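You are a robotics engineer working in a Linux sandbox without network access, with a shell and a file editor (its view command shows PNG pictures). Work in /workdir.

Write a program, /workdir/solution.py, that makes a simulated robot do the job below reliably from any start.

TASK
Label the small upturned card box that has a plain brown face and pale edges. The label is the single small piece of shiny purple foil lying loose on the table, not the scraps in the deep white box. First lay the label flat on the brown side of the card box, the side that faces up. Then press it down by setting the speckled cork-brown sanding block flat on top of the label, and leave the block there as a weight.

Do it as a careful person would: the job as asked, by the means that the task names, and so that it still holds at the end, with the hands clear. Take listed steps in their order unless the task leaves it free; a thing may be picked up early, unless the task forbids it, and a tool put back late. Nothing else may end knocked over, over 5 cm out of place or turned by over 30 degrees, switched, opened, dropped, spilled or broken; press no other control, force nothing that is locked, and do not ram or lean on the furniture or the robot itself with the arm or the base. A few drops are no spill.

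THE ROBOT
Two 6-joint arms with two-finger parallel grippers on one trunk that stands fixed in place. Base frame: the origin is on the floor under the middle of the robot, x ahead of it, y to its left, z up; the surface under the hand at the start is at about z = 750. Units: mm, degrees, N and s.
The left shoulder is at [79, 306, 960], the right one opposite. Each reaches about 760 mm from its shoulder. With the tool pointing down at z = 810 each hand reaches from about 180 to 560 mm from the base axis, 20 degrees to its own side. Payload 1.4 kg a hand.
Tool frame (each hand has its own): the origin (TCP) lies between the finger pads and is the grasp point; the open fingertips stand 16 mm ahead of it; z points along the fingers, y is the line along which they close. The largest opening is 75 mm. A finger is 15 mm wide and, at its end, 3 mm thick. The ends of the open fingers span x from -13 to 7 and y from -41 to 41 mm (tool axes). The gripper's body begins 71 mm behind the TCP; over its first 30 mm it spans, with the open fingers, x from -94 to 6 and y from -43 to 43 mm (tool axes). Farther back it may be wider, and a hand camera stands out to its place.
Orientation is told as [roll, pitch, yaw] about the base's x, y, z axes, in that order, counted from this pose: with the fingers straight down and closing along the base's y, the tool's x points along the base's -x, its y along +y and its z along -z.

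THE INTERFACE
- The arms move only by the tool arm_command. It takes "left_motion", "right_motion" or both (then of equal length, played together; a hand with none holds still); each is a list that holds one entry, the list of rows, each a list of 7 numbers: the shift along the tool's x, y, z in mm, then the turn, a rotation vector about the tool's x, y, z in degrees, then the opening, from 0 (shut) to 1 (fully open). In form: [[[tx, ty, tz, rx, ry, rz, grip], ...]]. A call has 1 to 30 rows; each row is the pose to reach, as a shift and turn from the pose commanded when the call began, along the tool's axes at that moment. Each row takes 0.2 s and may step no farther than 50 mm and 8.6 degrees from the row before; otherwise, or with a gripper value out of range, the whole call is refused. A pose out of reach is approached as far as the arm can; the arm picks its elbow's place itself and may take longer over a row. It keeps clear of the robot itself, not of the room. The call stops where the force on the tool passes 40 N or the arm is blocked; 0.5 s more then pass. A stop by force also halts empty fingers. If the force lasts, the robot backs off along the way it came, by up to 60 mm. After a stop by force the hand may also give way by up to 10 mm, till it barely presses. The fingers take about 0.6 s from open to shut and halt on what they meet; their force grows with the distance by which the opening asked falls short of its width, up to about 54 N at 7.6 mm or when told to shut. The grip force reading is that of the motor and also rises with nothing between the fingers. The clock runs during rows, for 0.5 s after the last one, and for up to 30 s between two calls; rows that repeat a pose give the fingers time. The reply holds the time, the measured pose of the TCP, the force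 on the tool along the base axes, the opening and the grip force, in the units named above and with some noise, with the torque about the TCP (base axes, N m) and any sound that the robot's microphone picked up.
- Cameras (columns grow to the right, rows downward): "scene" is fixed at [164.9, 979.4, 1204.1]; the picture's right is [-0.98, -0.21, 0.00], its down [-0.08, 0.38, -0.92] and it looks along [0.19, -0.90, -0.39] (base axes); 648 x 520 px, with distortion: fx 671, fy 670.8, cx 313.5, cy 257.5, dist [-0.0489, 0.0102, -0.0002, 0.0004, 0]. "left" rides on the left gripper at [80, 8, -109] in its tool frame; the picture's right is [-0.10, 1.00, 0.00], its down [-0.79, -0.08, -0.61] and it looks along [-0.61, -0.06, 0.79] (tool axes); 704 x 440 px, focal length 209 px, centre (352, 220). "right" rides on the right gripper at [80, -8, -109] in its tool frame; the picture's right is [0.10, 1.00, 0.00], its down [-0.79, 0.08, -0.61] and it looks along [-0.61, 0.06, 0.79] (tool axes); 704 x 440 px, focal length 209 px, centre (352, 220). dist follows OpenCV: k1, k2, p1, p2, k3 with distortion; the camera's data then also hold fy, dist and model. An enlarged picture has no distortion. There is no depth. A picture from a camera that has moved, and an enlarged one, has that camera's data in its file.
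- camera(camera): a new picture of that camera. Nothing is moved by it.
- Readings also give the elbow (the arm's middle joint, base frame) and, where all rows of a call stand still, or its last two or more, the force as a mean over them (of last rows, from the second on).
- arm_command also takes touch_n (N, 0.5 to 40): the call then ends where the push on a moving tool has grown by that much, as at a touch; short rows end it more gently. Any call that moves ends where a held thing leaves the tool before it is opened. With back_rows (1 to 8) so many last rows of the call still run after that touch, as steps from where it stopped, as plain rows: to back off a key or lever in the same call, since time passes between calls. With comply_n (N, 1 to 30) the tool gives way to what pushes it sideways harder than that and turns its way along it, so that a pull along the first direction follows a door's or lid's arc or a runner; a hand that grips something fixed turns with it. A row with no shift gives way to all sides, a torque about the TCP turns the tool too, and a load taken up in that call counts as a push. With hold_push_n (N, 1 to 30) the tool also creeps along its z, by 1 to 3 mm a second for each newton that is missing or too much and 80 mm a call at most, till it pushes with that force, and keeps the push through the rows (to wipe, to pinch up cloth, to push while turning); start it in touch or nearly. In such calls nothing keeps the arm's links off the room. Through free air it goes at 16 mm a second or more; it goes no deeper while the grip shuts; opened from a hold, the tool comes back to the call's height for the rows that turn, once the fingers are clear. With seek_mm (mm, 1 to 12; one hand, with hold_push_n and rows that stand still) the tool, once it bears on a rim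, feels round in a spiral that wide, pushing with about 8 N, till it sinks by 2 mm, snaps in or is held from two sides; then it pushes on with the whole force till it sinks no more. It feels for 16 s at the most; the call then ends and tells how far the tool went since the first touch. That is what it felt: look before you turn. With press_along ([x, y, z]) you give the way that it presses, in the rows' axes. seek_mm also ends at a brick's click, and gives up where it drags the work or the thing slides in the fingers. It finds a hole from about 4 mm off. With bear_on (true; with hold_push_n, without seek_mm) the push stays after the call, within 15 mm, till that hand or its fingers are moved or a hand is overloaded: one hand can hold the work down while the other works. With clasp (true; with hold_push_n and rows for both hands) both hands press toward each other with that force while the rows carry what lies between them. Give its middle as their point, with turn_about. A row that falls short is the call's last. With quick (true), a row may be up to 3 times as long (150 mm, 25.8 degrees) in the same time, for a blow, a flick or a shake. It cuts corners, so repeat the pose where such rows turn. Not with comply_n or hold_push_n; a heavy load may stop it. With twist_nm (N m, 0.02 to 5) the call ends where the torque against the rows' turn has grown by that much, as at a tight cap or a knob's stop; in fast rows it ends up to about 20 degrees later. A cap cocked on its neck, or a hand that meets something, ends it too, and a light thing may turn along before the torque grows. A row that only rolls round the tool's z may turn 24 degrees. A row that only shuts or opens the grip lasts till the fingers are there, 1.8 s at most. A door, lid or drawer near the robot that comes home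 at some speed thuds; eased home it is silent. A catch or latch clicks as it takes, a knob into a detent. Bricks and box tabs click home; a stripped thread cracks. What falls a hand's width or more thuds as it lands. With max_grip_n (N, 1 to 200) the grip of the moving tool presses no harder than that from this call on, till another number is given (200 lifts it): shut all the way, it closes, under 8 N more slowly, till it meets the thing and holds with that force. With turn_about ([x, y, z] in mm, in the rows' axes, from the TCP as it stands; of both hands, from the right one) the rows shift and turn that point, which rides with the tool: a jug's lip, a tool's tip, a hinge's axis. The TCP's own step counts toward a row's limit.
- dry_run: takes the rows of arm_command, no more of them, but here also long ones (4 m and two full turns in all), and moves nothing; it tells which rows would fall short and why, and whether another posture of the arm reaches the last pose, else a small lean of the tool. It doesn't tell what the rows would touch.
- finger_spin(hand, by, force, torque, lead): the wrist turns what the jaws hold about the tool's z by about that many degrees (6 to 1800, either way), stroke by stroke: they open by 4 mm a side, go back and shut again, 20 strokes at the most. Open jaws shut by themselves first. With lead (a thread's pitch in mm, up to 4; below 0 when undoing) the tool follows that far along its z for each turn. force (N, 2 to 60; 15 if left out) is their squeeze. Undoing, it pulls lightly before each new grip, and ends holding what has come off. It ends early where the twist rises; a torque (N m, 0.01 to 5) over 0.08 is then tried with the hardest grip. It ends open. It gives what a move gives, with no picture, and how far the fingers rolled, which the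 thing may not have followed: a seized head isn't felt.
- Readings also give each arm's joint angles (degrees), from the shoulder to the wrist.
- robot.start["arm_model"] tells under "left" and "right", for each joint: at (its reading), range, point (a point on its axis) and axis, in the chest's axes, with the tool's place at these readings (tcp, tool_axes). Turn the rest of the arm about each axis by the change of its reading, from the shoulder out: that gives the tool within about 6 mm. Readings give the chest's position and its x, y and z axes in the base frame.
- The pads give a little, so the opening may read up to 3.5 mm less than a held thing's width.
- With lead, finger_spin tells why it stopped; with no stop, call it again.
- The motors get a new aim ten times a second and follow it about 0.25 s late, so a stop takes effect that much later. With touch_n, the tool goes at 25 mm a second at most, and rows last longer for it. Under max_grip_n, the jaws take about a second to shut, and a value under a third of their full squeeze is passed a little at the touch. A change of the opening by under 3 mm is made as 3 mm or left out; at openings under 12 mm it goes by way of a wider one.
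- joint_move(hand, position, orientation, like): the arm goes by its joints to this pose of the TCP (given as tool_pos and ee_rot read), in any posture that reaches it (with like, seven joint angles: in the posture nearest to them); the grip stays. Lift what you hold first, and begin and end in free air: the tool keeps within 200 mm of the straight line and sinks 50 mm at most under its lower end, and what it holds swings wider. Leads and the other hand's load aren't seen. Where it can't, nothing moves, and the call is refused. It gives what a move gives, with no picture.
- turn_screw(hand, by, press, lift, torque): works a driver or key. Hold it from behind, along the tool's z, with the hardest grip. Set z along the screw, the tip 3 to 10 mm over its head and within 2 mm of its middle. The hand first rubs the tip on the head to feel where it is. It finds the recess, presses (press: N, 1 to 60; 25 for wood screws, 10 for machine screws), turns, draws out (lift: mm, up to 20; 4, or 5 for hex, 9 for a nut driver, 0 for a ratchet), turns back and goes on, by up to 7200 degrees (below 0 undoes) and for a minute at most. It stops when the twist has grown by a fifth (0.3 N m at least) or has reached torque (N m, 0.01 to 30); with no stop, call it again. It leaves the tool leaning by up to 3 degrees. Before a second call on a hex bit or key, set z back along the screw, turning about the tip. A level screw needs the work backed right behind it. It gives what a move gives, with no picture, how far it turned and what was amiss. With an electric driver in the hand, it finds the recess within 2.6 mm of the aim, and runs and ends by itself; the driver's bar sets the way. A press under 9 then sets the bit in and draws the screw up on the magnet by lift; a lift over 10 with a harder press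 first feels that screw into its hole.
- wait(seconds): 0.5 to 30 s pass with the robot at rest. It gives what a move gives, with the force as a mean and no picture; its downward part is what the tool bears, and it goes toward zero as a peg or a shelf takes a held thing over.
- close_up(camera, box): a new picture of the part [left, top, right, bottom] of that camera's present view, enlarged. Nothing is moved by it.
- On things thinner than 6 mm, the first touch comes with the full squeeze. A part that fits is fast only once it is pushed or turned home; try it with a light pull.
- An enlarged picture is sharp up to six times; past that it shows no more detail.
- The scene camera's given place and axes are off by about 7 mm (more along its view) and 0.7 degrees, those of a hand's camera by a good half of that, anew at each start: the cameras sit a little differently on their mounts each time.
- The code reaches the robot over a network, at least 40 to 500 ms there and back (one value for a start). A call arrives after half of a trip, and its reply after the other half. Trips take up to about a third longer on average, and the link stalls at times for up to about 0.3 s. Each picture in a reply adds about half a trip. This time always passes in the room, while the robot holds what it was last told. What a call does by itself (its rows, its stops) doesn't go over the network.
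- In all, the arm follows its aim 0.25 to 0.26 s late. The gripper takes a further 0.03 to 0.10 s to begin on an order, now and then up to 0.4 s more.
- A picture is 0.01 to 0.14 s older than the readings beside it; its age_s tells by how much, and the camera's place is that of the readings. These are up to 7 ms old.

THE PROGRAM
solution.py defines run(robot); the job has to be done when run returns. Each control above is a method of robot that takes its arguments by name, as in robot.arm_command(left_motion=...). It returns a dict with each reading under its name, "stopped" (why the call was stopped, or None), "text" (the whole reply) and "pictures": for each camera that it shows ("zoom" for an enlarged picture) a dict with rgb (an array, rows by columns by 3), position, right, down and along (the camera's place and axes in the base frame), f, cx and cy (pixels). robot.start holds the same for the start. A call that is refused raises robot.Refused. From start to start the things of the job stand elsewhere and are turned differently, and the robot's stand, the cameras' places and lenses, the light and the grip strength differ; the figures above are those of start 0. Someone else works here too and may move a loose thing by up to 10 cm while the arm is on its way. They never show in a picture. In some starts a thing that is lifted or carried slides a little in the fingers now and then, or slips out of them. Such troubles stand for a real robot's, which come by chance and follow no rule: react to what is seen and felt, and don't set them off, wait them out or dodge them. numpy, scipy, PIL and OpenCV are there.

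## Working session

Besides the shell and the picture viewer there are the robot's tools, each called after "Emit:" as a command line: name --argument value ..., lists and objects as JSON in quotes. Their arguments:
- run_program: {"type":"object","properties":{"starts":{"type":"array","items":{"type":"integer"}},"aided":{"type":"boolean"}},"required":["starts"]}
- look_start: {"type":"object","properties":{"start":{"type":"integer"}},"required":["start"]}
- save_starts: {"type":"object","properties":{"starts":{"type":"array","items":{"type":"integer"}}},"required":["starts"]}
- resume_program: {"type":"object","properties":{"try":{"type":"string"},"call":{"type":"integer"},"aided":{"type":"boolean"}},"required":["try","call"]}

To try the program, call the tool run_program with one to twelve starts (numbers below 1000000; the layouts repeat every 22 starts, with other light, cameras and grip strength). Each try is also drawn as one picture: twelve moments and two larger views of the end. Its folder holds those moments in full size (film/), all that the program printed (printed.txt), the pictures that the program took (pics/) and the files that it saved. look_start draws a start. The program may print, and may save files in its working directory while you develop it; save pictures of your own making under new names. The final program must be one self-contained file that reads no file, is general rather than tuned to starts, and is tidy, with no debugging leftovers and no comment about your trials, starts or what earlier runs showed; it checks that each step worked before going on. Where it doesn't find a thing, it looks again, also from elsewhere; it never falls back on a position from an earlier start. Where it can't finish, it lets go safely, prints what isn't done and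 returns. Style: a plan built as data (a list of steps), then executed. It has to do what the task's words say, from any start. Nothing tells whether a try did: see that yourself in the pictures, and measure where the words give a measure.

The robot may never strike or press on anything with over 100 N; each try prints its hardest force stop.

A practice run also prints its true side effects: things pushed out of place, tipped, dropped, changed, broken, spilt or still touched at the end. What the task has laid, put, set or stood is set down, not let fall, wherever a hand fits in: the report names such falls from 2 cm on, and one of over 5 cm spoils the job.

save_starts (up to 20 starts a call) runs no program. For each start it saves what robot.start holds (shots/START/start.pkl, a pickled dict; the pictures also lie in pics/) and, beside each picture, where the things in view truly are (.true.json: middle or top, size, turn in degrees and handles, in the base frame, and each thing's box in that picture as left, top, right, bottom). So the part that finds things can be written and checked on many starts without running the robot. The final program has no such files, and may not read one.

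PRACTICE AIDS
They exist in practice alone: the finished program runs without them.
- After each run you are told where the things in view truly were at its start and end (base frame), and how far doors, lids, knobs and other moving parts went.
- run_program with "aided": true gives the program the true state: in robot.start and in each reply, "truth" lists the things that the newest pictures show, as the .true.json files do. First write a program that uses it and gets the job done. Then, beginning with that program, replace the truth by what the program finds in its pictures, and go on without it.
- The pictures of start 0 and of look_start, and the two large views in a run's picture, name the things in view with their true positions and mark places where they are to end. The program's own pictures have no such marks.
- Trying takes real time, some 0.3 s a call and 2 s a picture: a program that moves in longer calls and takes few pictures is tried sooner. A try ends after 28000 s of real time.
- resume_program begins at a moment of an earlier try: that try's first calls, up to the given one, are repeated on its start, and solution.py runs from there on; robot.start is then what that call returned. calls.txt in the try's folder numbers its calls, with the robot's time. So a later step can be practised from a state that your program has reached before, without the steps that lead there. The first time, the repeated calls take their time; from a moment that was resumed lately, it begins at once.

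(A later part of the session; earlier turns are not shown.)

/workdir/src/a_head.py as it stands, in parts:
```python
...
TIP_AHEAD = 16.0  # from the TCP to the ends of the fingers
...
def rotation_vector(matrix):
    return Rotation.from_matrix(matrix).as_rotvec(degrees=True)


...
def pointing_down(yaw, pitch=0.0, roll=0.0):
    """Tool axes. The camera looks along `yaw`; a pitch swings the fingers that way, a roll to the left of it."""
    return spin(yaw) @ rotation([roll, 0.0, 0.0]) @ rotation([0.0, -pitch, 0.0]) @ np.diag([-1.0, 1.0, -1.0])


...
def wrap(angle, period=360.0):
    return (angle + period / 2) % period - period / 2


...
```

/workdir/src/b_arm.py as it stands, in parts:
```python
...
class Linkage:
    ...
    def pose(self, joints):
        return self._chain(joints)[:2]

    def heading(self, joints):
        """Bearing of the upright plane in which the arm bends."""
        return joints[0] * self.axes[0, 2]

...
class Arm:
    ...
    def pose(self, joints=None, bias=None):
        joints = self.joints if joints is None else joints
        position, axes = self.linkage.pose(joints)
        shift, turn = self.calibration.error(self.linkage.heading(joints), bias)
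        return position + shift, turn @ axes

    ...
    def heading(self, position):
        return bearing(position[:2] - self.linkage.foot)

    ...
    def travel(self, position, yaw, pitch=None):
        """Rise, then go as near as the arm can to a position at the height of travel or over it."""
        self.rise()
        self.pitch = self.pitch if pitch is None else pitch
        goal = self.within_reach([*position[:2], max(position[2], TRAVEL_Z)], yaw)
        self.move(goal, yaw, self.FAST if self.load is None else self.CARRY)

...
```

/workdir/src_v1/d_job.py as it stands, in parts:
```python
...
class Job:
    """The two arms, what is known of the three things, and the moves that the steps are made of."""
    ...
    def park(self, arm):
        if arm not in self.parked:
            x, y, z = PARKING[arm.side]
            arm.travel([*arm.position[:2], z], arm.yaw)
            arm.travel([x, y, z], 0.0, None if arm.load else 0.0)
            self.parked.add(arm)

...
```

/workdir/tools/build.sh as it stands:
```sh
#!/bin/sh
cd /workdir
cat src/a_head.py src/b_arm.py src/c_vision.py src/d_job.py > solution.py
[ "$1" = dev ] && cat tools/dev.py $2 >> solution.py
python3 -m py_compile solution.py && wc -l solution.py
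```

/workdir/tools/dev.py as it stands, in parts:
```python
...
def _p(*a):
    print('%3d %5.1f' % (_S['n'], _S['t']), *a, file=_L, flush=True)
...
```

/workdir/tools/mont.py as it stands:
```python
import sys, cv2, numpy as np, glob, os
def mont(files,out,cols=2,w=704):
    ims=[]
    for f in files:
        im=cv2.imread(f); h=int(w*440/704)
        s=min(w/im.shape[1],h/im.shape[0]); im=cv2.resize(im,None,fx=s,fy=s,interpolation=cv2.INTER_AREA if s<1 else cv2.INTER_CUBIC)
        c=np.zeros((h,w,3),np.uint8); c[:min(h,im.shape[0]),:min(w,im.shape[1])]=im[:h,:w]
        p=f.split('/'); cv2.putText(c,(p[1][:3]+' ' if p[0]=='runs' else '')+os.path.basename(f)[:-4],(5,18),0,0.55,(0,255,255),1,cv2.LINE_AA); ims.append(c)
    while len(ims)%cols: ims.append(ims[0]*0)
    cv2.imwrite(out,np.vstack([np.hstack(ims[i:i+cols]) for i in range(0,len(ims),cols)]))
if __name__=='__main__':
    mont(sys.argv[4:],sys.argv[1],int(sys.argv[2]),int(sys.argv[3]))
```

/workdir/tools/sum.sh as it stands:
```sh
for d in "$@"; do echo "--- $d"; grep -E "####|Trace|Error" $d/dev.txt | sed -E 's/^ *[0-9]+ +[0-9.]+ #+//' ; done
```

Emit:
run_program --starts '[0,13,18]' --aided true

```text
start 0: the program ran to its end; ended at 65 s after 46 calls; force stops 0; side effects: none; picture: runs/019_start0/film.png
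truly, at the start (base frame, mm): offcut of foil middle [325.0, 205.0, 754.0], its own corners [[283.0, 211.0, 761.0], [306.0, 169.0, 754.0], [367.0, 200.0, 756.0], [342.0, 241.0, 760.0]], 100% lying open; upturned card box middle [425.0, 447.0, 784.0], turned -60.0 degrees; sanding block middle [284.0, 40.0, 765.0], turned -77.0 degrees; free end of the tape middle [283.0, -178.0, 828.0], slid to 0.0 (shut 0.0, open 45.0); tape roll middle [367.0, -176.0, 808.0], turned to 0.0 degrees (shut 0.0, open 360.0); red tape dispenser middle [355.0, -176.0, 798.0], turned -89.0 degrees; wooden box middle [319.0, 630.0, 846.0], turned 159.0 degrees; swivel lid middle [498.0, 343.0, 780.0], turned to 128.7 degrees (shut 0.0, open 135.0); swivel lid middle [323.0, 646.0, 851.0], turned to -0.0 degrees (shut 0.0, open 135.0); wooden pot middle [440.0, 188.0, 758.0], turned -50.0 degrees; wooden pot middle [498.0, 278.0, 761.0], turned -80.0 degrees; wooden box middle [500.0, 255.0, 763.0], turned -86.0 degrees; swivel lid middle [256.0, 662.0, 810.0], turned to -0.0 degrees (shut 0.0, open 135.0); small patterned box middle [332.0, -247.0, 758.0], turned -92.0 degrees; swivel lid middle [447.0, 656.0, 866.0], turned to -0.0 degrees (shut 0.0, open 135.0); wooden pot middle [552.0, -77.0, 780.0], turned -95.0 degrees
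truly, at the end (base frame, mm): offcut of foil middle [432.0, 453.0, 823.0], its own corners [[432.0, 429.0, 827.0], [457.0, 442.0, 831.0], [437.0, 492.0, 827.0], [396.0, 464.0, 823.0]], 76% lying open; upturned card box middle [425.0, 447.0, 784.0], turned -60.0 degrees; sanding block middle [284.0, 40.0, 765.0], turned -77.0 degrees; swivel lid middle [498.0, 343.0, 780.0], turned to 128.7 degrees (shut 0.0, open 135.0); wooden pot middle [498.0, 278.0, 761.0], turned -80.0 degrees; wooden box middle [500.0, 255.0, 763.0], turned -86.0 degrees; free end of the tape middle [283.0, -178.0, 828.0], slid to 0.0 (shut 0.0, open 45.0); red gift box lid middle [336.0, -366.0, 783.0], turned -93.0 degrees; swivel lid middle [447.0, 656.0, 866.0], turned to -0.0 degrees (shut 0.0, open 135.0); wooden box middle [447.0, 656.0, 849.0], turned -157.0 degrees; swivel lid middle [538.0, 632.0, 833.0], turned to 0.0 degrees (shut 0.0, open 135.0); wooden box middle [319.0, 630.0, 846.0], turned 159.0 degrees; wooden box middle [538.0, 632.0, 816.0], turned 178.0 degrees; ball of spoilt foil middle [497.0, -345.0, 911.0], turned -74.0 degrees; swivel lid middle [323.0, 646.0, 851.0], turned to -0.0 degrees (shut 0.0, open 135.0); wrapped parcel middle [685.0, 431.0, 834.0], turned -89.0 degrees
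truly, parts that move: free end of the tape slides from 0 (shut) to 45 (open) mm: 0 at the start, 0 to 0 on the way, 0 at the end; tape roll turns from 0 (shut) to 360 (open) degrees: 0 at the start, 0 to 0 on the way, 0 at the end; swivel lid turns from 0 (shut) to 135 (open) degrees: 128.7 at the start, 128.7 to 128.7 on the way, 128.7 at the end; swivel lid turns from 0 (shut) to 135 (open) degrees: -0 at the start, -0 to -0 on the way, -0 at the end; swivel lid turns from 0 (shut) to 135 (open) degrees: -0 at the start, -0 to -0 on the way, -0 at the end; swivel lid turns from 0 (shut) to 135 (open) degrees: -0 at the start, -0 to -0 on the way, -0 at the end; swivel lid turns from 0 (shut) to 135 (open) degrees: 128.7 at the start, 128.7 to 128.7 on the way, 128.7 at the end; swivel lid turns from 0 (shut) to 135 (open) degrees: 0 at the start, 0 to 0 on the way, 0 at the end

start 13: the program ran to its end; ended at 55 s after 46 calls; force stops 0; side effects: none; picture: runs/019_start13/film.png
truly, at the start (base frame, mm): offcut of foil middle [275.0, 55.0, 754.0], its own corners [[233.0, 61.0, 761.0], [256.0, 19.0, 754.0], [317.0, 50.0, 756.0], [292.0, 91.0, 760.0]], 100% lying open; upturned card box middle [259.0, 253.0, 784.0], turned -83.0 degrees; sanding block middle [325.0, -83.0, 765.0], turned 34.0 degrees; wooden pot middle [390.0, 38.0, 758.0], turned -50.0 degrees; wooden pot lid middle [507.0, -138.0, 782.0], turned -108.0 degrees; wooden pot middle [505.0, -159.0, 779.0], turned -115.0 degrees; swivel lid middle [447.0, 193.0, 780.0], turned to 128.7 degrees (shut 0.0, open 135.0); wooden pot middle [536.0, -150.0, 783.0], turned 123.0 degrees; tape roll middle [317.0, -326.0, 808.0], turned to 0.0 degrees (shut 0.0, open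 360.0); wooden pot middle [502.0, -227.0, 780.0], turned -95.0 degrees; wooden pot middle [535.0, -136.0, 762.0], turned 165.0 degrees; wooden pot lid middle [534.0, -177.0, 774.0], turned -86.0 degrees; free end of the tape middle [233.0, -328.0, 828.0], slid to 0.0 (shut 0.0, open 45.0); wooden box middle [450.0, 105.0, 763.0], turned -86.0 degrees; wooden box middle [269.0, 480.0, 846.0], turned 159.0 degrees; red tape dispenser middle [305.0, -326.0, 798.0], turned -89.0 degrees
truly, at the end (base frame, mm): offcut of foil middle [265.0, 257.0, 822.0], its own corners [[223.0, 254.0, 820.0], [254.0, 217.0, 822.0], [307.0, 261.0, 820.0], [274.0, 288.0, 832.0]], 100% lying open; upturned card box middle [259.0, 253.0, 784.0], turned -83.0 degrees; sanding block middle [325.0, -83.0, 765.0], turned 34.0 degrees; free end of the tape middle [233.0, -328.0, 828.0], slid to 0.0 (shut 0.0, open 45.0); tape roll middle [317.0, -326.0, 808.0], turned to 0.0 degrees (shut 0.0, open 360.0); wooden box middle [269.0, 480.0, 846.0], turned 159.0 degrees; swivel lid middle [273.0, 496.0, 851.0], turned to -0.0 degrees (shut 0.0, open 135.0); ball of spoilt foil middle [449.0, -406.0, 910.0], turned 98.0 degrees; red tape dispenser middle [305.0, -326.0, 798.0], turned -89.0 degrees; swivel lid middle [447.0, 193.0, 780.0], turned to 128.7 degrees (shut 0.0, open 135.0); small patterned box middle [282.0, -397.0, 758.0], turned -92.0 degrees; wooden box middle [310.0, 527.0, 823.0], turned -70.0 degrees; swivel lid middle [397.0, 506.0, 866.0], turned to -0.0 degrees (shut 0.0, open 135.0); wooden box middle [397.0, 506.0, 849.0], turned -157.0 degrees; offcut of foil middle [461.0, -466.0, 933.0], its own corners [[422.0, -427.0, 920.0], [449.0, -521.0, 932.0], [502.0, -505.0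, 946.0], [476.0, -413.0, 927.0]], 100% lying open; swivel lid middle [394.0, 503.0, 785.0], turned to 0.0 degrees (shut 0.0, open 135.0)
truly, parts that move: swivel lid turns from 0 (shut) to 135 (open) degrees: 128.7 at the start, 128.7 to 128.7 on the way, 128.7 at the end; tape roll turns from 0 (shut) to 360 (open) degrees: 0 at the start, 0 to 0 on the way, 0 at the end; free end of the tape slides from 0 (shut) to 45 (open) mm: 0 at the start, 0 to 0 on the way, 0 at the end; swivel lid turns from 0 (shut) to 135 (open) degrees: 128.7 at the start, 128.7 to 128.7 on the way, 128.7 at the end; swivel lid turns from 0 (shut) to 135 (open) degrees: -0 at the start, -0 to -0 on the way, -0 at the end; swivel lid turns from 0 (shut) to 135 (open) degrees: -0 at the start, -0 to -0 on the way, -0 at the end; swivel lid turns from 0 (shut) to 135 (open) degrees: 0 at the start, 0 to 0 on the way, 0 at the end

start 18: the program ran to its end; ended at 48 s after 31 calls; force stops 0; side effects: foil piece is still touched; picture: runs/019_start18/film.png
truly, at the start (base frame, mm): offcut of foil middle [325.0, 205.0, 754.0], its own corners [[283.0, 211.0, 761.0], [306.0, 169.0, 754.0], [367.0, 200.0, 756.0], [342.0, 241.0, 760.0]], 100% lying open; upturned card box middle [379.0, 444.0, 784.0], turned -35.0 degrees; sanding block middle [382.0, 64.0, 765.0], turned 40.0 degrees; wooden box middle [319.0, 630.0, 846.0], turned 159.0 degrees; free end of the tape middle [283.0, -178.0, 828.0], slid to 0.0 (shut 0.0, open 45.0); swivel lid middle [323.0, 646.0, 851.0], turned to -0.0 degrees (shut 0.0, open 135.0); tape roll middle [367.0, -176.0, 808.0], turned to 0.0 degrees (shut 0.0, open 360.0); swivel lid middle [256.0, 662.0, 810.0], turned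 to -0.0 degrees (shut 0.0, open 135.0); red tape dispenser middle [355.0, -176.0, 798.0], turned -89.0 degrees; wooden box middle [360.0, 677.0, 823.0], turned -70.0 degrees; wooden box middle [257.0, 678.0, 809.0], turned 169.0 degrees; swivel lid middle [447.0, 656.0, 866.0], turned to -0.0 degrees (shut 0.0, open 135.0); wooden box middle [447.0, 656.0, 849.0], turned -157.0 degrees; swivel lid middle [258.0, 696.0, 809.0], turned to 0.0 degrees (shut 0.0, open 135.0); swivel lid middle [290.0, 721.0, 827.0], turned to -0.0 degrees (shut 0.0, open 135.0); wooden box middle [306.0, 723.0, 827.0], turned -82.0 degrees
truly, at the end (base frame, mm): offcut of foil middle [345.0, 206.0, 900.0], its own corners [[330.0, 213.0, 861.0], [332.0, 171.0, 887.0], [358.0, 203.0, 929.0], [348.0, 236.0, 920.0]], 46% lying open; upturned card box middle [379.0, 444.0, 784.0], turned -35.0 degrees; sanding block middle [382.0, 64.0, 765.0], turned 40.0 degrees; wooden pot middle [440.0, 188.0, 758.0], turned -50.0 degrees; free end of the tape middle [283.0, -178.0, 828.0], slid to 0.0 (shut 0.0, open 45.0); red gift box lid middle [336.0, -366.0, 783.0], turned -93.0 degrees; wooden box middle [500.0, 255.0, 763.0], turned -86.0 degrees; wooden pot middle [498.0, 278.0, 761.0], turned -80.0 degrees; swivel lid middle [498.0, 343.0, 780.0], turned to 128.7 degrees (shut 0.0, open 135.0); small patterned box middle [332.0, -247.0, 758.0], turned -92.0 degrees; tape roll middle [367.0, -176.0, 808.0], turned to 0.0 degrees (shut 0.0, open 360.0); offcut of foil middle [511.0, -316.0, 933.0], its own corners [[472.0, -277.0, 920.0], [499.0, -371.0, 932.0], [552.0, -355.0, 946.0], [526.0, -263.0, 927.0]], 100% lying open; ball of spoilt foil middle [499.0, -256.0, 910.0], turned 98.0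 degrees; red tape dispenser middle [355.0, -176.0, 798.0], turned -89.0 degrees; ball of spoilt foil middle [548.0, -243.0, 910.0], turned 51.0 degrees; wooden pot lid middle [557.0, 12.0, 782.0], turned -108.0 degrees
truly, parts that move: free end of the tape slides from 0 (shut) to 45 (open) mm: 0 at the start, 0 to 0 on the way, 0 at the end; swivel lid turns from 0 (shut) to 135 (open) degrees: -0 at the start, -0 to -0 on the way, -0 at the end; tape roll turns from 0 (shut) to 360 (open) degrees: 0 at the start, 0 to 0 on the way, 0 at the end; swivel lid turns from 0 (shut) to 135 (open) degrees: -0 at the start, -0 to -0 on the way, -0 at the end; swivel lid turns from 0 (shut) to 135 (open) degrees: -0 at the start, -0 to -0 on the way, -0 at the end; swivel lid turns from 0 (shut) to 135 (open) degrees: 0 at the start, 0 to 0 on the way, 0 at the end; swivel lid turns from 0 (shut) to 135 (open) degrees: -0 at the start, -0 to -0 on the way, -0 at the end; swivel lid turns from 0 (shut) to 135 (open) degrees: 128.7 at the start, 128.7 to 128.7 on the way, 128.7 at the end
```

```bash
cd /workdir; sh tools/sum.sh runs/019*; python3 tools/mont.py view/m.png 10 190 $(for s in 0 13 18; do ls runs/019_start$s/pics/*zoom*.png | tail -n +4; done)
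```

```text
--- runs/019_start0
 variant {'c': 'A', 'side': 1, 'close': (18.0, 14.4, 10.8, 7.2, 3.7, 0.4), 'w': 24.0}
 down w24.3 f0 F10.8 z754.4 L67/68 W48/47 z[4, 6, 8, 11] c[325, 206, 753] o1.00
 close w18.2 f0 F3.6 z754.1 L66/67 W47/47 z[5, 7, 9, 11] c[324, 205, 753] o1.00
 close w14.1 f0 F2.8 z753.9 L66/67 W48/47 z[5, 7, 9, 11] c[324, 205, 753] o1.00
 close w10.3 f0 F2.2 z753.8 L64/67 W47/48 z[5, 7, 8, 12] c[325, 204, 753] o1.00
 close w6.1 f0 F1.1 z754.4 L60/66 W41/47 z[6, 14, 12, 10] c[322, 201, 755] o1.00
 close w3.0 f0 F2.2 z755.1 L51/55 W30/48 z[7, 12, 12, 3] c[315, 194, 755] o0.76
 close w1.1 f54 F1.9 z755.0 L51/56 W26/48 z[7, 12, 10, 3] c[313, 193, 755] o0.76
 up20 w1.1 f54 F-2.0 z776.7 L50/54 W27/49 z[29, 34, 22, 13] c[314, 192, 771] o0.74
 up w1.1 f54 F-1.7 z927.1 L51/53 W26/48 z[109, 114, 103, 94] c[314, 192, 921] o0.72
 over w1.1 f54 F2.1 z847.1 L51/53 W29/46 z[30, 36, 32, 16] c[435, 449, 845] o0.71
 set w1.1 f54 F2.9 z822.7 L50/53 W28/48 z[6, 13, 6, 6] c[434, 448, 823] o0.78
 open w15.6 f0 F-2.2 z825.2 L50/54 W28/50 z[8, 12, 8, 4] c[432, 453, 823] o0.76
 away w15.6 f0 F-2.0 z864.8 L50/54 W28/50 z[8, 12, 8, 4] c[432, 453, 823] o0.76
--- runs/019_start13
 variant {'c': 'D', 'side': -1, 'close': (18.0, 14.4, 10.8, 7.2, 3.7, 0.4), 'w': 24.0}
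 down w24.4 f0 F5.5 z753.7 L66/68 W48/48 z[11, 4, 6, 10] c[275, 55, 754] o1.00
 close w18.4 f0 F3.1 z753.5 L66/68 W48/48 z[11, 4, 6, 10] c[275, 55, 754] o1.00
 close w14.5 f0 F2.0 z753.2 L67/68 W48/48 z[11, 4, 6, 10] c[275, 56, 754] o1.00
 close w10.3 f0 F1.9 z752.9 L66/68 W48/45 z[11, 4, 7, 11] c[275, 56, 754] o1.00
 close w6.4 f0 F1.9 z752.8 L64/69 W48/44 z[12, 3, 4, 12] c[276, 58, 754] o1.00
 close w2.8 f0 F1.6 z753.3 L59/69 W49/41 z[1, 3, 3, 13] c[278, 57, 753] o1.00
 close w1.2 f54 F2.0 z753.2 L59/69 W49/41 z[1, 4, 5, 13] c[279, 57, 754] o1.00
 up20 w1.2 f54 F-2.8 z773.5 L56/67 W49/43 z[5, 1, 20, 33] c[278, 57, 765] o1.00
 up w1.2 f54 F-2.0 z923.6 L55/63 W48/42 z[81, 71, 100, 114] c[280, 58, 910] o0.95
 over w1.2 f54 F3.1 z845.8 L56/64 W48/42 z[8, 0, 25, 39] c[265, 260, 837] o0.98
 set w1.2 f54 F7.8 z819.8 L60/69 W50/42 z[2, 4, 1, 13] c[264, 258, 821] o1.00
 open w16.1 f0 F-2.2 z823.4 L61/69 W48/43 z[1, 3, 1, 13] c[265, 257, 822] o1.00
 away w16.1 f0 F-1.5 z865.2 L61/69 W48/43 z[1, 3, 1, 13] c[265, 257, 822] o1.00
--- runs/019_start18
 variant {'c': 'C', 'side': -1, 'close': (18.0, 14.4, 10.8, 7.2, 3.7, 0.4), 'w': 24.0}
 down w23.9 f0 F4.1 z753.8 L66/68 W48/48 z[11, 4, 6, 10] c[325, 205, 754] o1.00
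 close w18.0 f0 F1.7 z753.4 L66/68 W48/48 z[11, 4, 6, 10] c[325, 205, 754] o1.00
 close w13.9 f0 F2.3 z753.0 L66/68 W48/48 z[11, 4, 5, 10] c[325, 205, 754] o1.00
 close w9.9 f0 F1.9 z752.6 L67/68 W47/46 z[12, 3, 5, 10] c[324, 206, 754] o1.00
 close w7.8 f0 F1.3 z753.1 L67/59 W49/33 z[7, 3, 6, 17] c[329, 212, 755] o0.97
 close w3.7 f0 F0.8 z752.7 L64/58 W49/33 z[0, 5, 6, 17] c[330, 211, 753] o1.00
 close w0.0 f55 F1.3 z752.7 L65/56 W49/32 z[1, 5, 6, 15] c[331, 211, 753] o0.95
 up20 w0.0 f54 F-2.1 z775.2 L58/53 W50/35 z[0, 7, 28, 31] c[333, 210, 764] o0.93
 up w0.0 f55 F-1.1 z925.9 L29/41 W41/34 z[42, 68, 110, 101] c[345, 206, 900] o0.46
```

View /workdir/view/m.png

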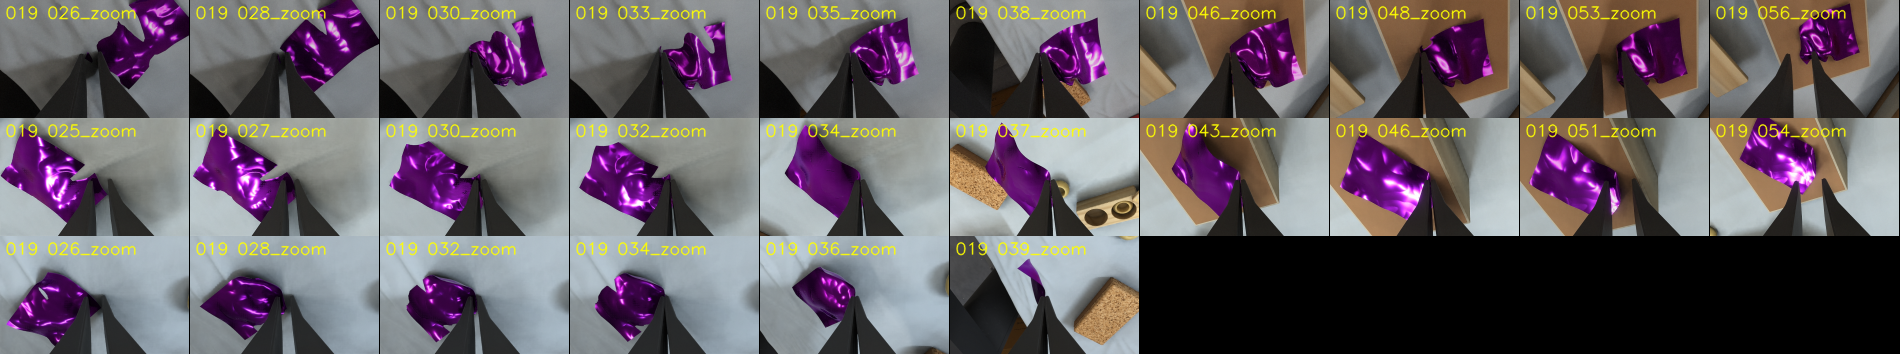

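```bash
cd /workdir; python3 - <<'E'
import pickle
for r in ('011_start0','011_start3'):
    d=pickle.load(open(f'runs/{r}/dev.pkl','rb')); print(r)
    for i,o in list(enumerate(d['log']))[-12:]:
        t=[t for t in o.get('truth') or [] if t['name']=='offcut of foil' and t['centre'][2]<900]
        b=[t for t in o.get('truth') or [] if t['name']=='sanding block']
        print(i,o['call'][0],o.get('t'),o.get('left_ft_force',[0]*3)[2],o.get('left_grip_width'),t and (t[0]['centre'],t[0].get('top_z'),t[0]['lies_open']),b and (b[0]['centre'],b[0]['foot_top_z']))
print(b)
E
cat > tools/x7.py <<'E'
def _run(robot):
    job = Job(robot); arm = job.left; job.park(job.right)
    arm.travel([330, 200, 950], 0.0)
    position, axes = arm.linkage.pose(arm.aim); first = True
    for y in (30.0, 250.0):
      for z in (750.0, 820.0):
        out = []
        for yaw in range(-150, 121, 30):
            rows = []; xs = np.arange(360.0, 150.0, -10.0)
            if abs(wrap(yaw - arm.heading(np.array([260.0, y])))) > 105: continue
            for x in xs:
                to = np.array([x, y, z]); facing = pointing_down(yaw)
                rows.append(np.r_[axes.T @ (to - position - TIP_AHEAD * (facing - axes)[:, 2]), rotation_vector(axes.T @ facing), 1.0].tolist())
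            o = robot.dry_run(left_motion=[rows])
            _p('####', y, z, yaw, o['text'][:330].replace('\n', ' | '))
E
tools/build.sh dev "tools/x7.py"
```

```text
011_start0
40 arm_command 78.1 1.7 61.2 ([429.0, 452.0, 824.0], 834.0, 0.83) ([427.0, 453.0, 857.0], [841.0, 874.0])
41 camera None 0 None ([429.0, 452.0, 824.0], 834.0, 0.83) ([427.0, 453.0, 857.0], [841.0, 874.0])
42 arm_command 81.2 2.8 61.2 ([429.0, 453.0, 819.0], 820.0, 1.0) ([426.0, 452.0, 834.0], [819.0, 850.0])
43 arm_command 82.7 5.8 61.2 ([431.0, 452.0, 819.0], 819.0, 0.97) ([426.0, 453.0, 834.0], [818.0, 849.0])
44 arm_command 84.2 7.6 61.2 ([432.0, 453.0, 818.0], 819.0, 0.97) ([425.0, 453.0, 833.0], [818.0, 849.0])
45 arm_command 85.0 3.0 61.2 ([432.0, 453.0, 819.0], 819.0, 0.96) ([424.0, 452.0, 834.0], [818.0, 849.0])
46 arm_command 86.3 2.3 74.9 ([433.0, 453.0, 819.0], 819.0, 0.97) ([424.0, 452.0, 834.0], [819.0, 849.0])
47 arm_command 89.6 -2.0 74.9 ([433.0, 453.0, 819.0], 819.0, 0.96) ([424.0, 452.0, 834.0], [819.0, 849.0])
48 arm_command 90.7 -2.2 74.9 ([433.0, 453.0, 819.0], 819.0, 0.96) ([424.0, 452.0, 834.0], [819.0, 849.0])
49 camera None 0 None ([433.0, 453.0, 819.0], 819.0, 0.96) ([424.0, 452.0, 834.0], [819.0, 849.0])
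50 arm_command 93.0 -1.4 74.9 ([433.0, 453.0, 819.0], 819.0, 0.96) ([424.0, 452.0, 834.0], [819.0, 849.0])
51 arm_command 95.1 2.2 74.9 ([433.0, 453.0, 819.0], 819.0, 0.96) ([424.0, 452.0, 834.0], [819.0, 849.0])
011_start3
73 arm_command 140.1 1.1 61.4 ([447.0, 363.0, 822.0], 830.0, 0.97) ([443.0, 362.0, 857.0], [841.0, 873.0])
74 camera None 0 None ([447.0, 363.0, 822.0], 830.0, 0.97) ([443.0, 362.0, 857.0], [841.0, 873.0])
75 arm_command 142.9 1.6 61.4 ([446.0, 363.0, 819.0], 820.0, 1.0) ([448.0, 358.0, 835.0], [819.0, 850.0])
76 arm_command 144.3 5.8 61.4 ([446.0, 363.0, 819.0], 819.0, 1.0) ([448.0, 358.0, 834.0], [818.0, 849.0])
77 arm_command 145.7 6.0 61.4 ([446.0, 363.0, 819.0], 819.0, 1.0) ([449.0, 358.0, 834.0], [818.0, 849.0])
78 arm_command 146.5 2.5 61.4 ([446.0, 363.0, 819.0], 819.0, 1.0) ([449.0, 358.0, 834.0], [818.0, 849.0])
79 arm_command 147.7 2.3 74.9 ([446.0, 363.0, 819.0], 819.0, 1.0) ([448.0, 358.0, 834.0], [819.0, 849.0])
80 arm_command 150.9 -3.0 74.9 ([446.0, 363.0, 819.0], 819.0, 1.0) ([448.0, 358.0, 834.0], [819.0, 849.0])
81 arm_command 151.9 -2.4 74.9 ([446.0, 363.0, 819.0], 819.0, 1.0) ([448.0, 358.0, 834.0], [819.0, 849.0])
82 camera None 0 None ([446.0, 363.0, 819.0], 819.0, 1.0) ([448.0, 358.0, 834.0], [819.0, 849.0])
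83 arm_command 153.9 -2.1 74.9 ([446.0, 363.0, 819.0], 819.0, 1.0) ([448.0, 358.0, 834.0], [819.0, 849.0])
84 arm_command 157.4 1.6 74.9 ([446.0, 363.0, 819.0], 819.0, 1.0) ([448.0, 358.0, 834.0], [819.0, 849.0])
[{'name': 'sanding block', 'centre': [448.0, 358.0, 834.0], 'size': [110.0, 62.0, 30.0], 'yaw': -56.0, 'tilt': 0, 'foot_top_z': [819.0, 849.0]}]
1102 solution.py
```

Emit:
run_program --starts '[13]'

```text
start 13: the program ran to its end; ended at 9 s after 31 calls; force stops 0; side effects: none; picture: runs/020_start13/film.png
truly, at the start (base frame, mm): offcut of foil middle [275.0, 55.0, 754.0], its own corners [[233.0, 61.0, 761.0], [256.0, 19.0, 754.0], [317.0, 50.0, 756.0], [292.0, 91.0, 760.0]], 100% lying open; upturned card box middle [259.0, 253.0, 784.0], turned -83.0 degrees; sanding block middle [325.0, -83.0, 765.0], turned 34.0 degrees; wooden pot middle [390.0, 38.0, 758.0], turned -50.0 degrees; wooden pot lid middle [507.0, -138.0, 782.0], turned -108.0 degrees; wooden pot middle [505.0, -159.0, 779.0], turned -115.0 degrees; swivel lid middle [447.0, 193.0, 780.0], turned to 128.7 degrees (shut 0.0, open 135.0); wooden pot middle [536.0, -150.0, 783.0], turned 123.0 degrees; tape roll middle [317.0, -326.0, 808.0], turned to 0.0 degrees (shut 0.0, open 360.0); wooden pot middle [502.0, -227.0, 780.0], turned -95.0 degrees; wooden pot middle [535.0, -136.0, 762.0], turned 165.0 degrees; wooden pot lid middle [534.0, -177.0, 774.0], turned -86.0 degrees; free end of the tape middle [233.0, -328.0, 828.0], slid to 0.0 (shut 0.0, open 45.0); wooden box middle [450.0, 105.0, 763.0], turned -86.0 degrees; wooden box middle [269.0, 480.0, 846.0], turned 159.0 degrees; red tape dispenser middle [305.0, -326.0, 798.0], turned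 -89.0 degrees
truly, at the end (base frame, mm): offcut of foil middle [275.0, 55.0, 754.0], its own corners [[233.0, 61.0, 761.0], [256.0, 19.0, 754.0], [317.0, 50.0, 756.0], [292.0, 91.0, 760.0]], 100% lying open; upturned card box middle [259.0, 253.0, 784.0], turned -83.0 degrees; sanding block middle [325.0, -83.0, 765.0], turned 34.0 degrees; free end of the tape middle [233.0, -328.0, 828.0], slid to 0.0 (shut 0.0, open 45.0); tape roll middle [317.0, -326.0, 808.0], turned to 0.0 degrees (shut 0.0, open 360.0); swivel lid middle [447.0, 193.0, 780.0], turned to 128.7 degrees (shut 0.0, open 135.0); ball of spoilt foil middle [449.0, -406.0, 910.0], turned 98.0 degrees; red tape dispenser middle [305.0, -326.0, 798.0], turned -89.0 degrees; small patterned box middle [282.0, -397.0, 758.0], turned -92.0 degrees; wooden pot middle [448.0, 128.0, 761.0], turned -80.0 degrees; wooden box middle [450.0, 105.0, 763.0], turned -86.0 degrees; wooden pot middle [390.0, 38.0, 758.0], turned -50.0 degrees; red gift box lid middle [286.0, -516.0, 783.0], turned -93.0 degrees; wooden box middle [269.0, 480.0, 846.0], turned 159.0 degrees; wooden pot lid middle [499.0, -297.0, 785.0], turned -105.0 degrees; wooden pot middle [500.0, -316.0, 779.0], turned -75.0 degrees
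truly, parts that move: swivel lid turns from 0 (shut) to 135 (open) degrees: 128.7 at the start, 128.7 to 128.7 on the way, 128.7 at the end; tape roll turns from 0 (shut) to 360 (open) degrees: 0 at the start, 0 to 0 on the way, 0 at the end; free end of the tape slides from 0 (shut) to 45 (open) mm: 0 at the start, 0 to 0 on the way, 0 at the end; swivel lid turns from 0 (shut) to 135 (open) degrees: 128.7 at the start, 128.7 to 128.7 on the way, 128.7 at the end; swivel lid turns from 0 (shut) to 135 (open) degrees: -0 at the start, -0 to -0 on the way, -0 at the end
```

```bash
cd /workdir; sh tools/sum.sh runs/020* | cut -c1-260
```

```text
--- runs/020_start13
 30.0 750.0 -150 left hand would fall short: row 10, 11, 12, 13, 14, 15, 16, 17, 18, 19, 20, 21 (row 10: the arm would meet the robot's body; short by 6.0 mm and 0.0 degrees; no clear posture reaches the last pose from here)
 30.0 750.0 -120 left hand would fall short: row 11, 12, 13, 14, 15, 16, 17, 18, 19, 20, 21 (row 11: the arm would meet the robot's body; short by 5.0 mm and 0.0 degrees; no clear posture reaches the last pose from here)
 30.0 750.0 -90 left hand would fall short: row 15, 16, 17, 18, 19, 20, 21 (row 15: the arm would meet the robot's body; short by 8.0 mm and 0.0 degrees; no clear posture reaches the last pose from here)
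 30.0 750.0 -60 left hand would fall short: row 16, 17, 18, 19, 20, 21 (row 16: the arm would meet the robot's body; short by 12.0 mm and 0.0 degrees; no clear posture reaches the last pose from here)
 30.0 750.0 -30 left hand would fall short: row 18, 19, 20, 21 (row 18: the arm would meet the robot's body; short by 11.0 mm and 0.0 degrees; no clear posture reaches the last pose from here)
 30.0 750.0 0 left hand would fall short: row 21 (row 21: the arm would meet the robot's body; short by 11.0 mm and 0.0 degrees; no clear posture reaches the last pose from here; it does with the tool turned by [0.0, 30.0, 0.0] degrees about the base axes)
 30.0 750.0 30 left hand would fall short: row 18, 19, 20, 21 (row 18: the arm would meet the robot's body; short by 10.0 mm and 0.0 degrees; no clear posture reaches the last pose from here)
 30.0 820.0 -150 left hand would fall short: row 16, 17, 18, 19, 20, 21 (row 16: the arm would meet the robot's body; short by 12.0 mm and 0.0 degrees; no clear posture reaches the last pose from here)
 30.0 820.0 -120 left hand would fall short: row 15, 16, 17, 18, 19, 20, 21 (row 15: the arm would meet the robot's body; short by 6.0 mm and 0.0 degrees; no clear posture reaches the last pose from here)
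 30.0 820.0 -90 left hand would fall short: row 16, 17, 18, 19, 20, 21 (row 16: the arm would meet the robot's body; short by 4.0 mm and 0.0 degrees; no clear posture reaches the last pose from here)
 30.0 820.0 -60 left hand would fall short: row 17, 18, 19, 20, 21 (row 17: the arm would meet the robot's body; short by 10.0 mm and 0.0 degrees; no clear posture reaches the last pose from here)
 30.0 820.0 -30 left hand would fall short: row 18, 19, 20, 21 (row 18: the arm would meet the robot's body; short by 5.0 mm and 0.0 degrees; no clear posture reaches the last pose from here)
 30.0 820.0 0 left hand would fall short: row 21 (row 21: the arm would meet the robot's body; short by 12.0 mm and 0.0 degrees; no clear posture reaches the last pose from here)
 30.0 820.0 30 left hand would fall short: row 18, 19, 20, 21 (row 18: the arm would meet the robot's body; short by 5.0 mm and 0.0 degrees; no clear posture reaches the last pose from here)
 250.0 750.0 -90 left hand would fall short: row 15, 16, 17, 18, 19, 20, 21 (row 15: the arm would meet the robot's body; short by 8.0 mm and 0.0 degrees; no clear posture reaches the last pose from here)
 250.0 750.0 -60 left hand would fall short: row 16, 17, 18, 19, 20, 21 (row 16: the arm would meet the robot's body; short by 12.0 mm and 0.0 degrees; no clear posture reaches the last pose from here)
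 250.0 750.0 -30 left hand would fall short: row 18, 19, 20, 21 (row 18: the arm would meet the robot's body; short by 11.0 mm and 0.0 degrees; no clear posture reaches the last pose from here)
 250.0 750.0 0 left hand would fall short: row 18, 19, 20, 21 (row 18: the arm would meet the robot's body; short by 10.0 mm and 0.0 degrees; no clear posture reaches the last pose from here; it does with the tool turned by [0.0, 30.0, 0.0] degrees about the b
 250.0 750.0 30 left hand would fall short: row 18, 19, 20, 21 (row 18: the arm would meet the robot's body; short by 10.0 mm and 0.0 degrees; no clear posture reaches the last pose from here)
 250.0 750.0 60 left hand would fall short: row 16, 17, 18, 19, 20, 21 (row 16: the arm would meet the robot's body; short by 11.0 mm and 0.0 degrees; no clear posture reaches the last pose from here)
 250.0 750.0 90 left hand would fall short: row 15, 16, 17, 18, 19, 20, 21 (row 15: the arm would meet the robot's body; short by 8.0 mm and 0.0 degrees; no clear posture reaches the last pose from here)
 250.0 820.0 -90 left hand would fall short: row 16, 17, 18, 19, 20, 21 (row 16: the arm would meet the robot's body; short by 4.0 mm and 0.0 degrees; no clear posture reaches the last pose from here)
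 250.0 820.0 -60 left hand would fall short: row 17, 18, 19, 20, 21 (row 17: the arm would meet the robot's body; short by 10.0 mm and 0.0 degrees; no clear posture reaches the last pose from here)
 250.0 820.0 -30 left hand would fall short: row 17, 18, 19, 20, 21 (row 17: the arm would meet the robot's body; short by 12.0 mm and 0.0 degrees; no clear posture reaches the last pose from here)
 250.0 820.0 0 left hand would fall short: row 16, 17, 18, 19, 20, 21 (row 16: the arm would meet the robot's body; short by 8.0 mm and 0.0 degrees; no clear posture reaches the last pose from here)
 250.0 820.0 30 left hand would fall short: row 18, 19, 20, 21 (row 18: the arm would meet the robot's body; short by 5.0 mm and 0.0 degrees; no clear posture reaches the last pose from here)
 250.0 820.0 60 left hand would fall short: row 17, 18, 19, 20, 21 (row 17: the arm would meet the robot's body; short by 10.0 mm and 0.0 degrees; no clear posture reaches the last pose from here)
 250.0 820.0 90 left hand would fall short: row 16, 17, 18, 19, 20, 21 (row 16: the arm would meet the robot's body; short by 4.0 mm and 0.0 degrees; no clear posture reaches the last pose from here)
```

```bash
cd /workdir && ls . src src_v1 tools runs && cat tools/build.sh && wc -l src/*.py
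```

```text
.:
__pycache__
pics
runs
shots
solution.py
src
src_v1
start0
tools
view

runs:
003_start0
004_start6
005_start14
006_start6
007_start16
007_start3
007_start5
008_start0
009_start0
010_start0
011_start0
011_start3
012_start0
012_start12
012_start14
012_start4
013_start12
013_start14
013_start7
014_start12
015_start0
015_start12
016_start12
016_start13
016_start14
016_start9
017_start12
017_start13
017_start14
017_start17
017_start4
017_start9
018_start0
018_start13
018_start18
019_start0
019_start13
019_start18
020_start13

src:
a_head.py
b_arm.py
c_vision.py
d_job.py

src_v1:
a_head.py
b_arm.py
c_vision.py
d_job.py

tools:
ba.py
ba2.py
base.py
build.sh
dev.py
e1.py
e2.py
e3.py
e4.py
e5.py
ed.py
kin.py
kin_inc.py
maps.py
mont.py
offline.py
overview.py
pin.sh
pinch.py
pnp.py
proj.py
reach.py
sheet.py
sum.sh
tipcal.py
tips.py
v.py
x1.py
x2.py
x3.py
x4.py
x5.py
x6.py
x7.py
xh.py
#!/bin/sh
cd /workdir
cat src/a_head.py src/b_arm.py src/c_vision.py src/d_job.py > solution.py
[ "$1" = dev ] && cat tools/dev.py $2 >> solution.py
python3 -m py_compile solution.py && wc -l solution.py
  124 src/a_head.py
  263 src/b_arm.py
  299 src/c_vision.py
  328 src/d_job.py
 1014 total
```

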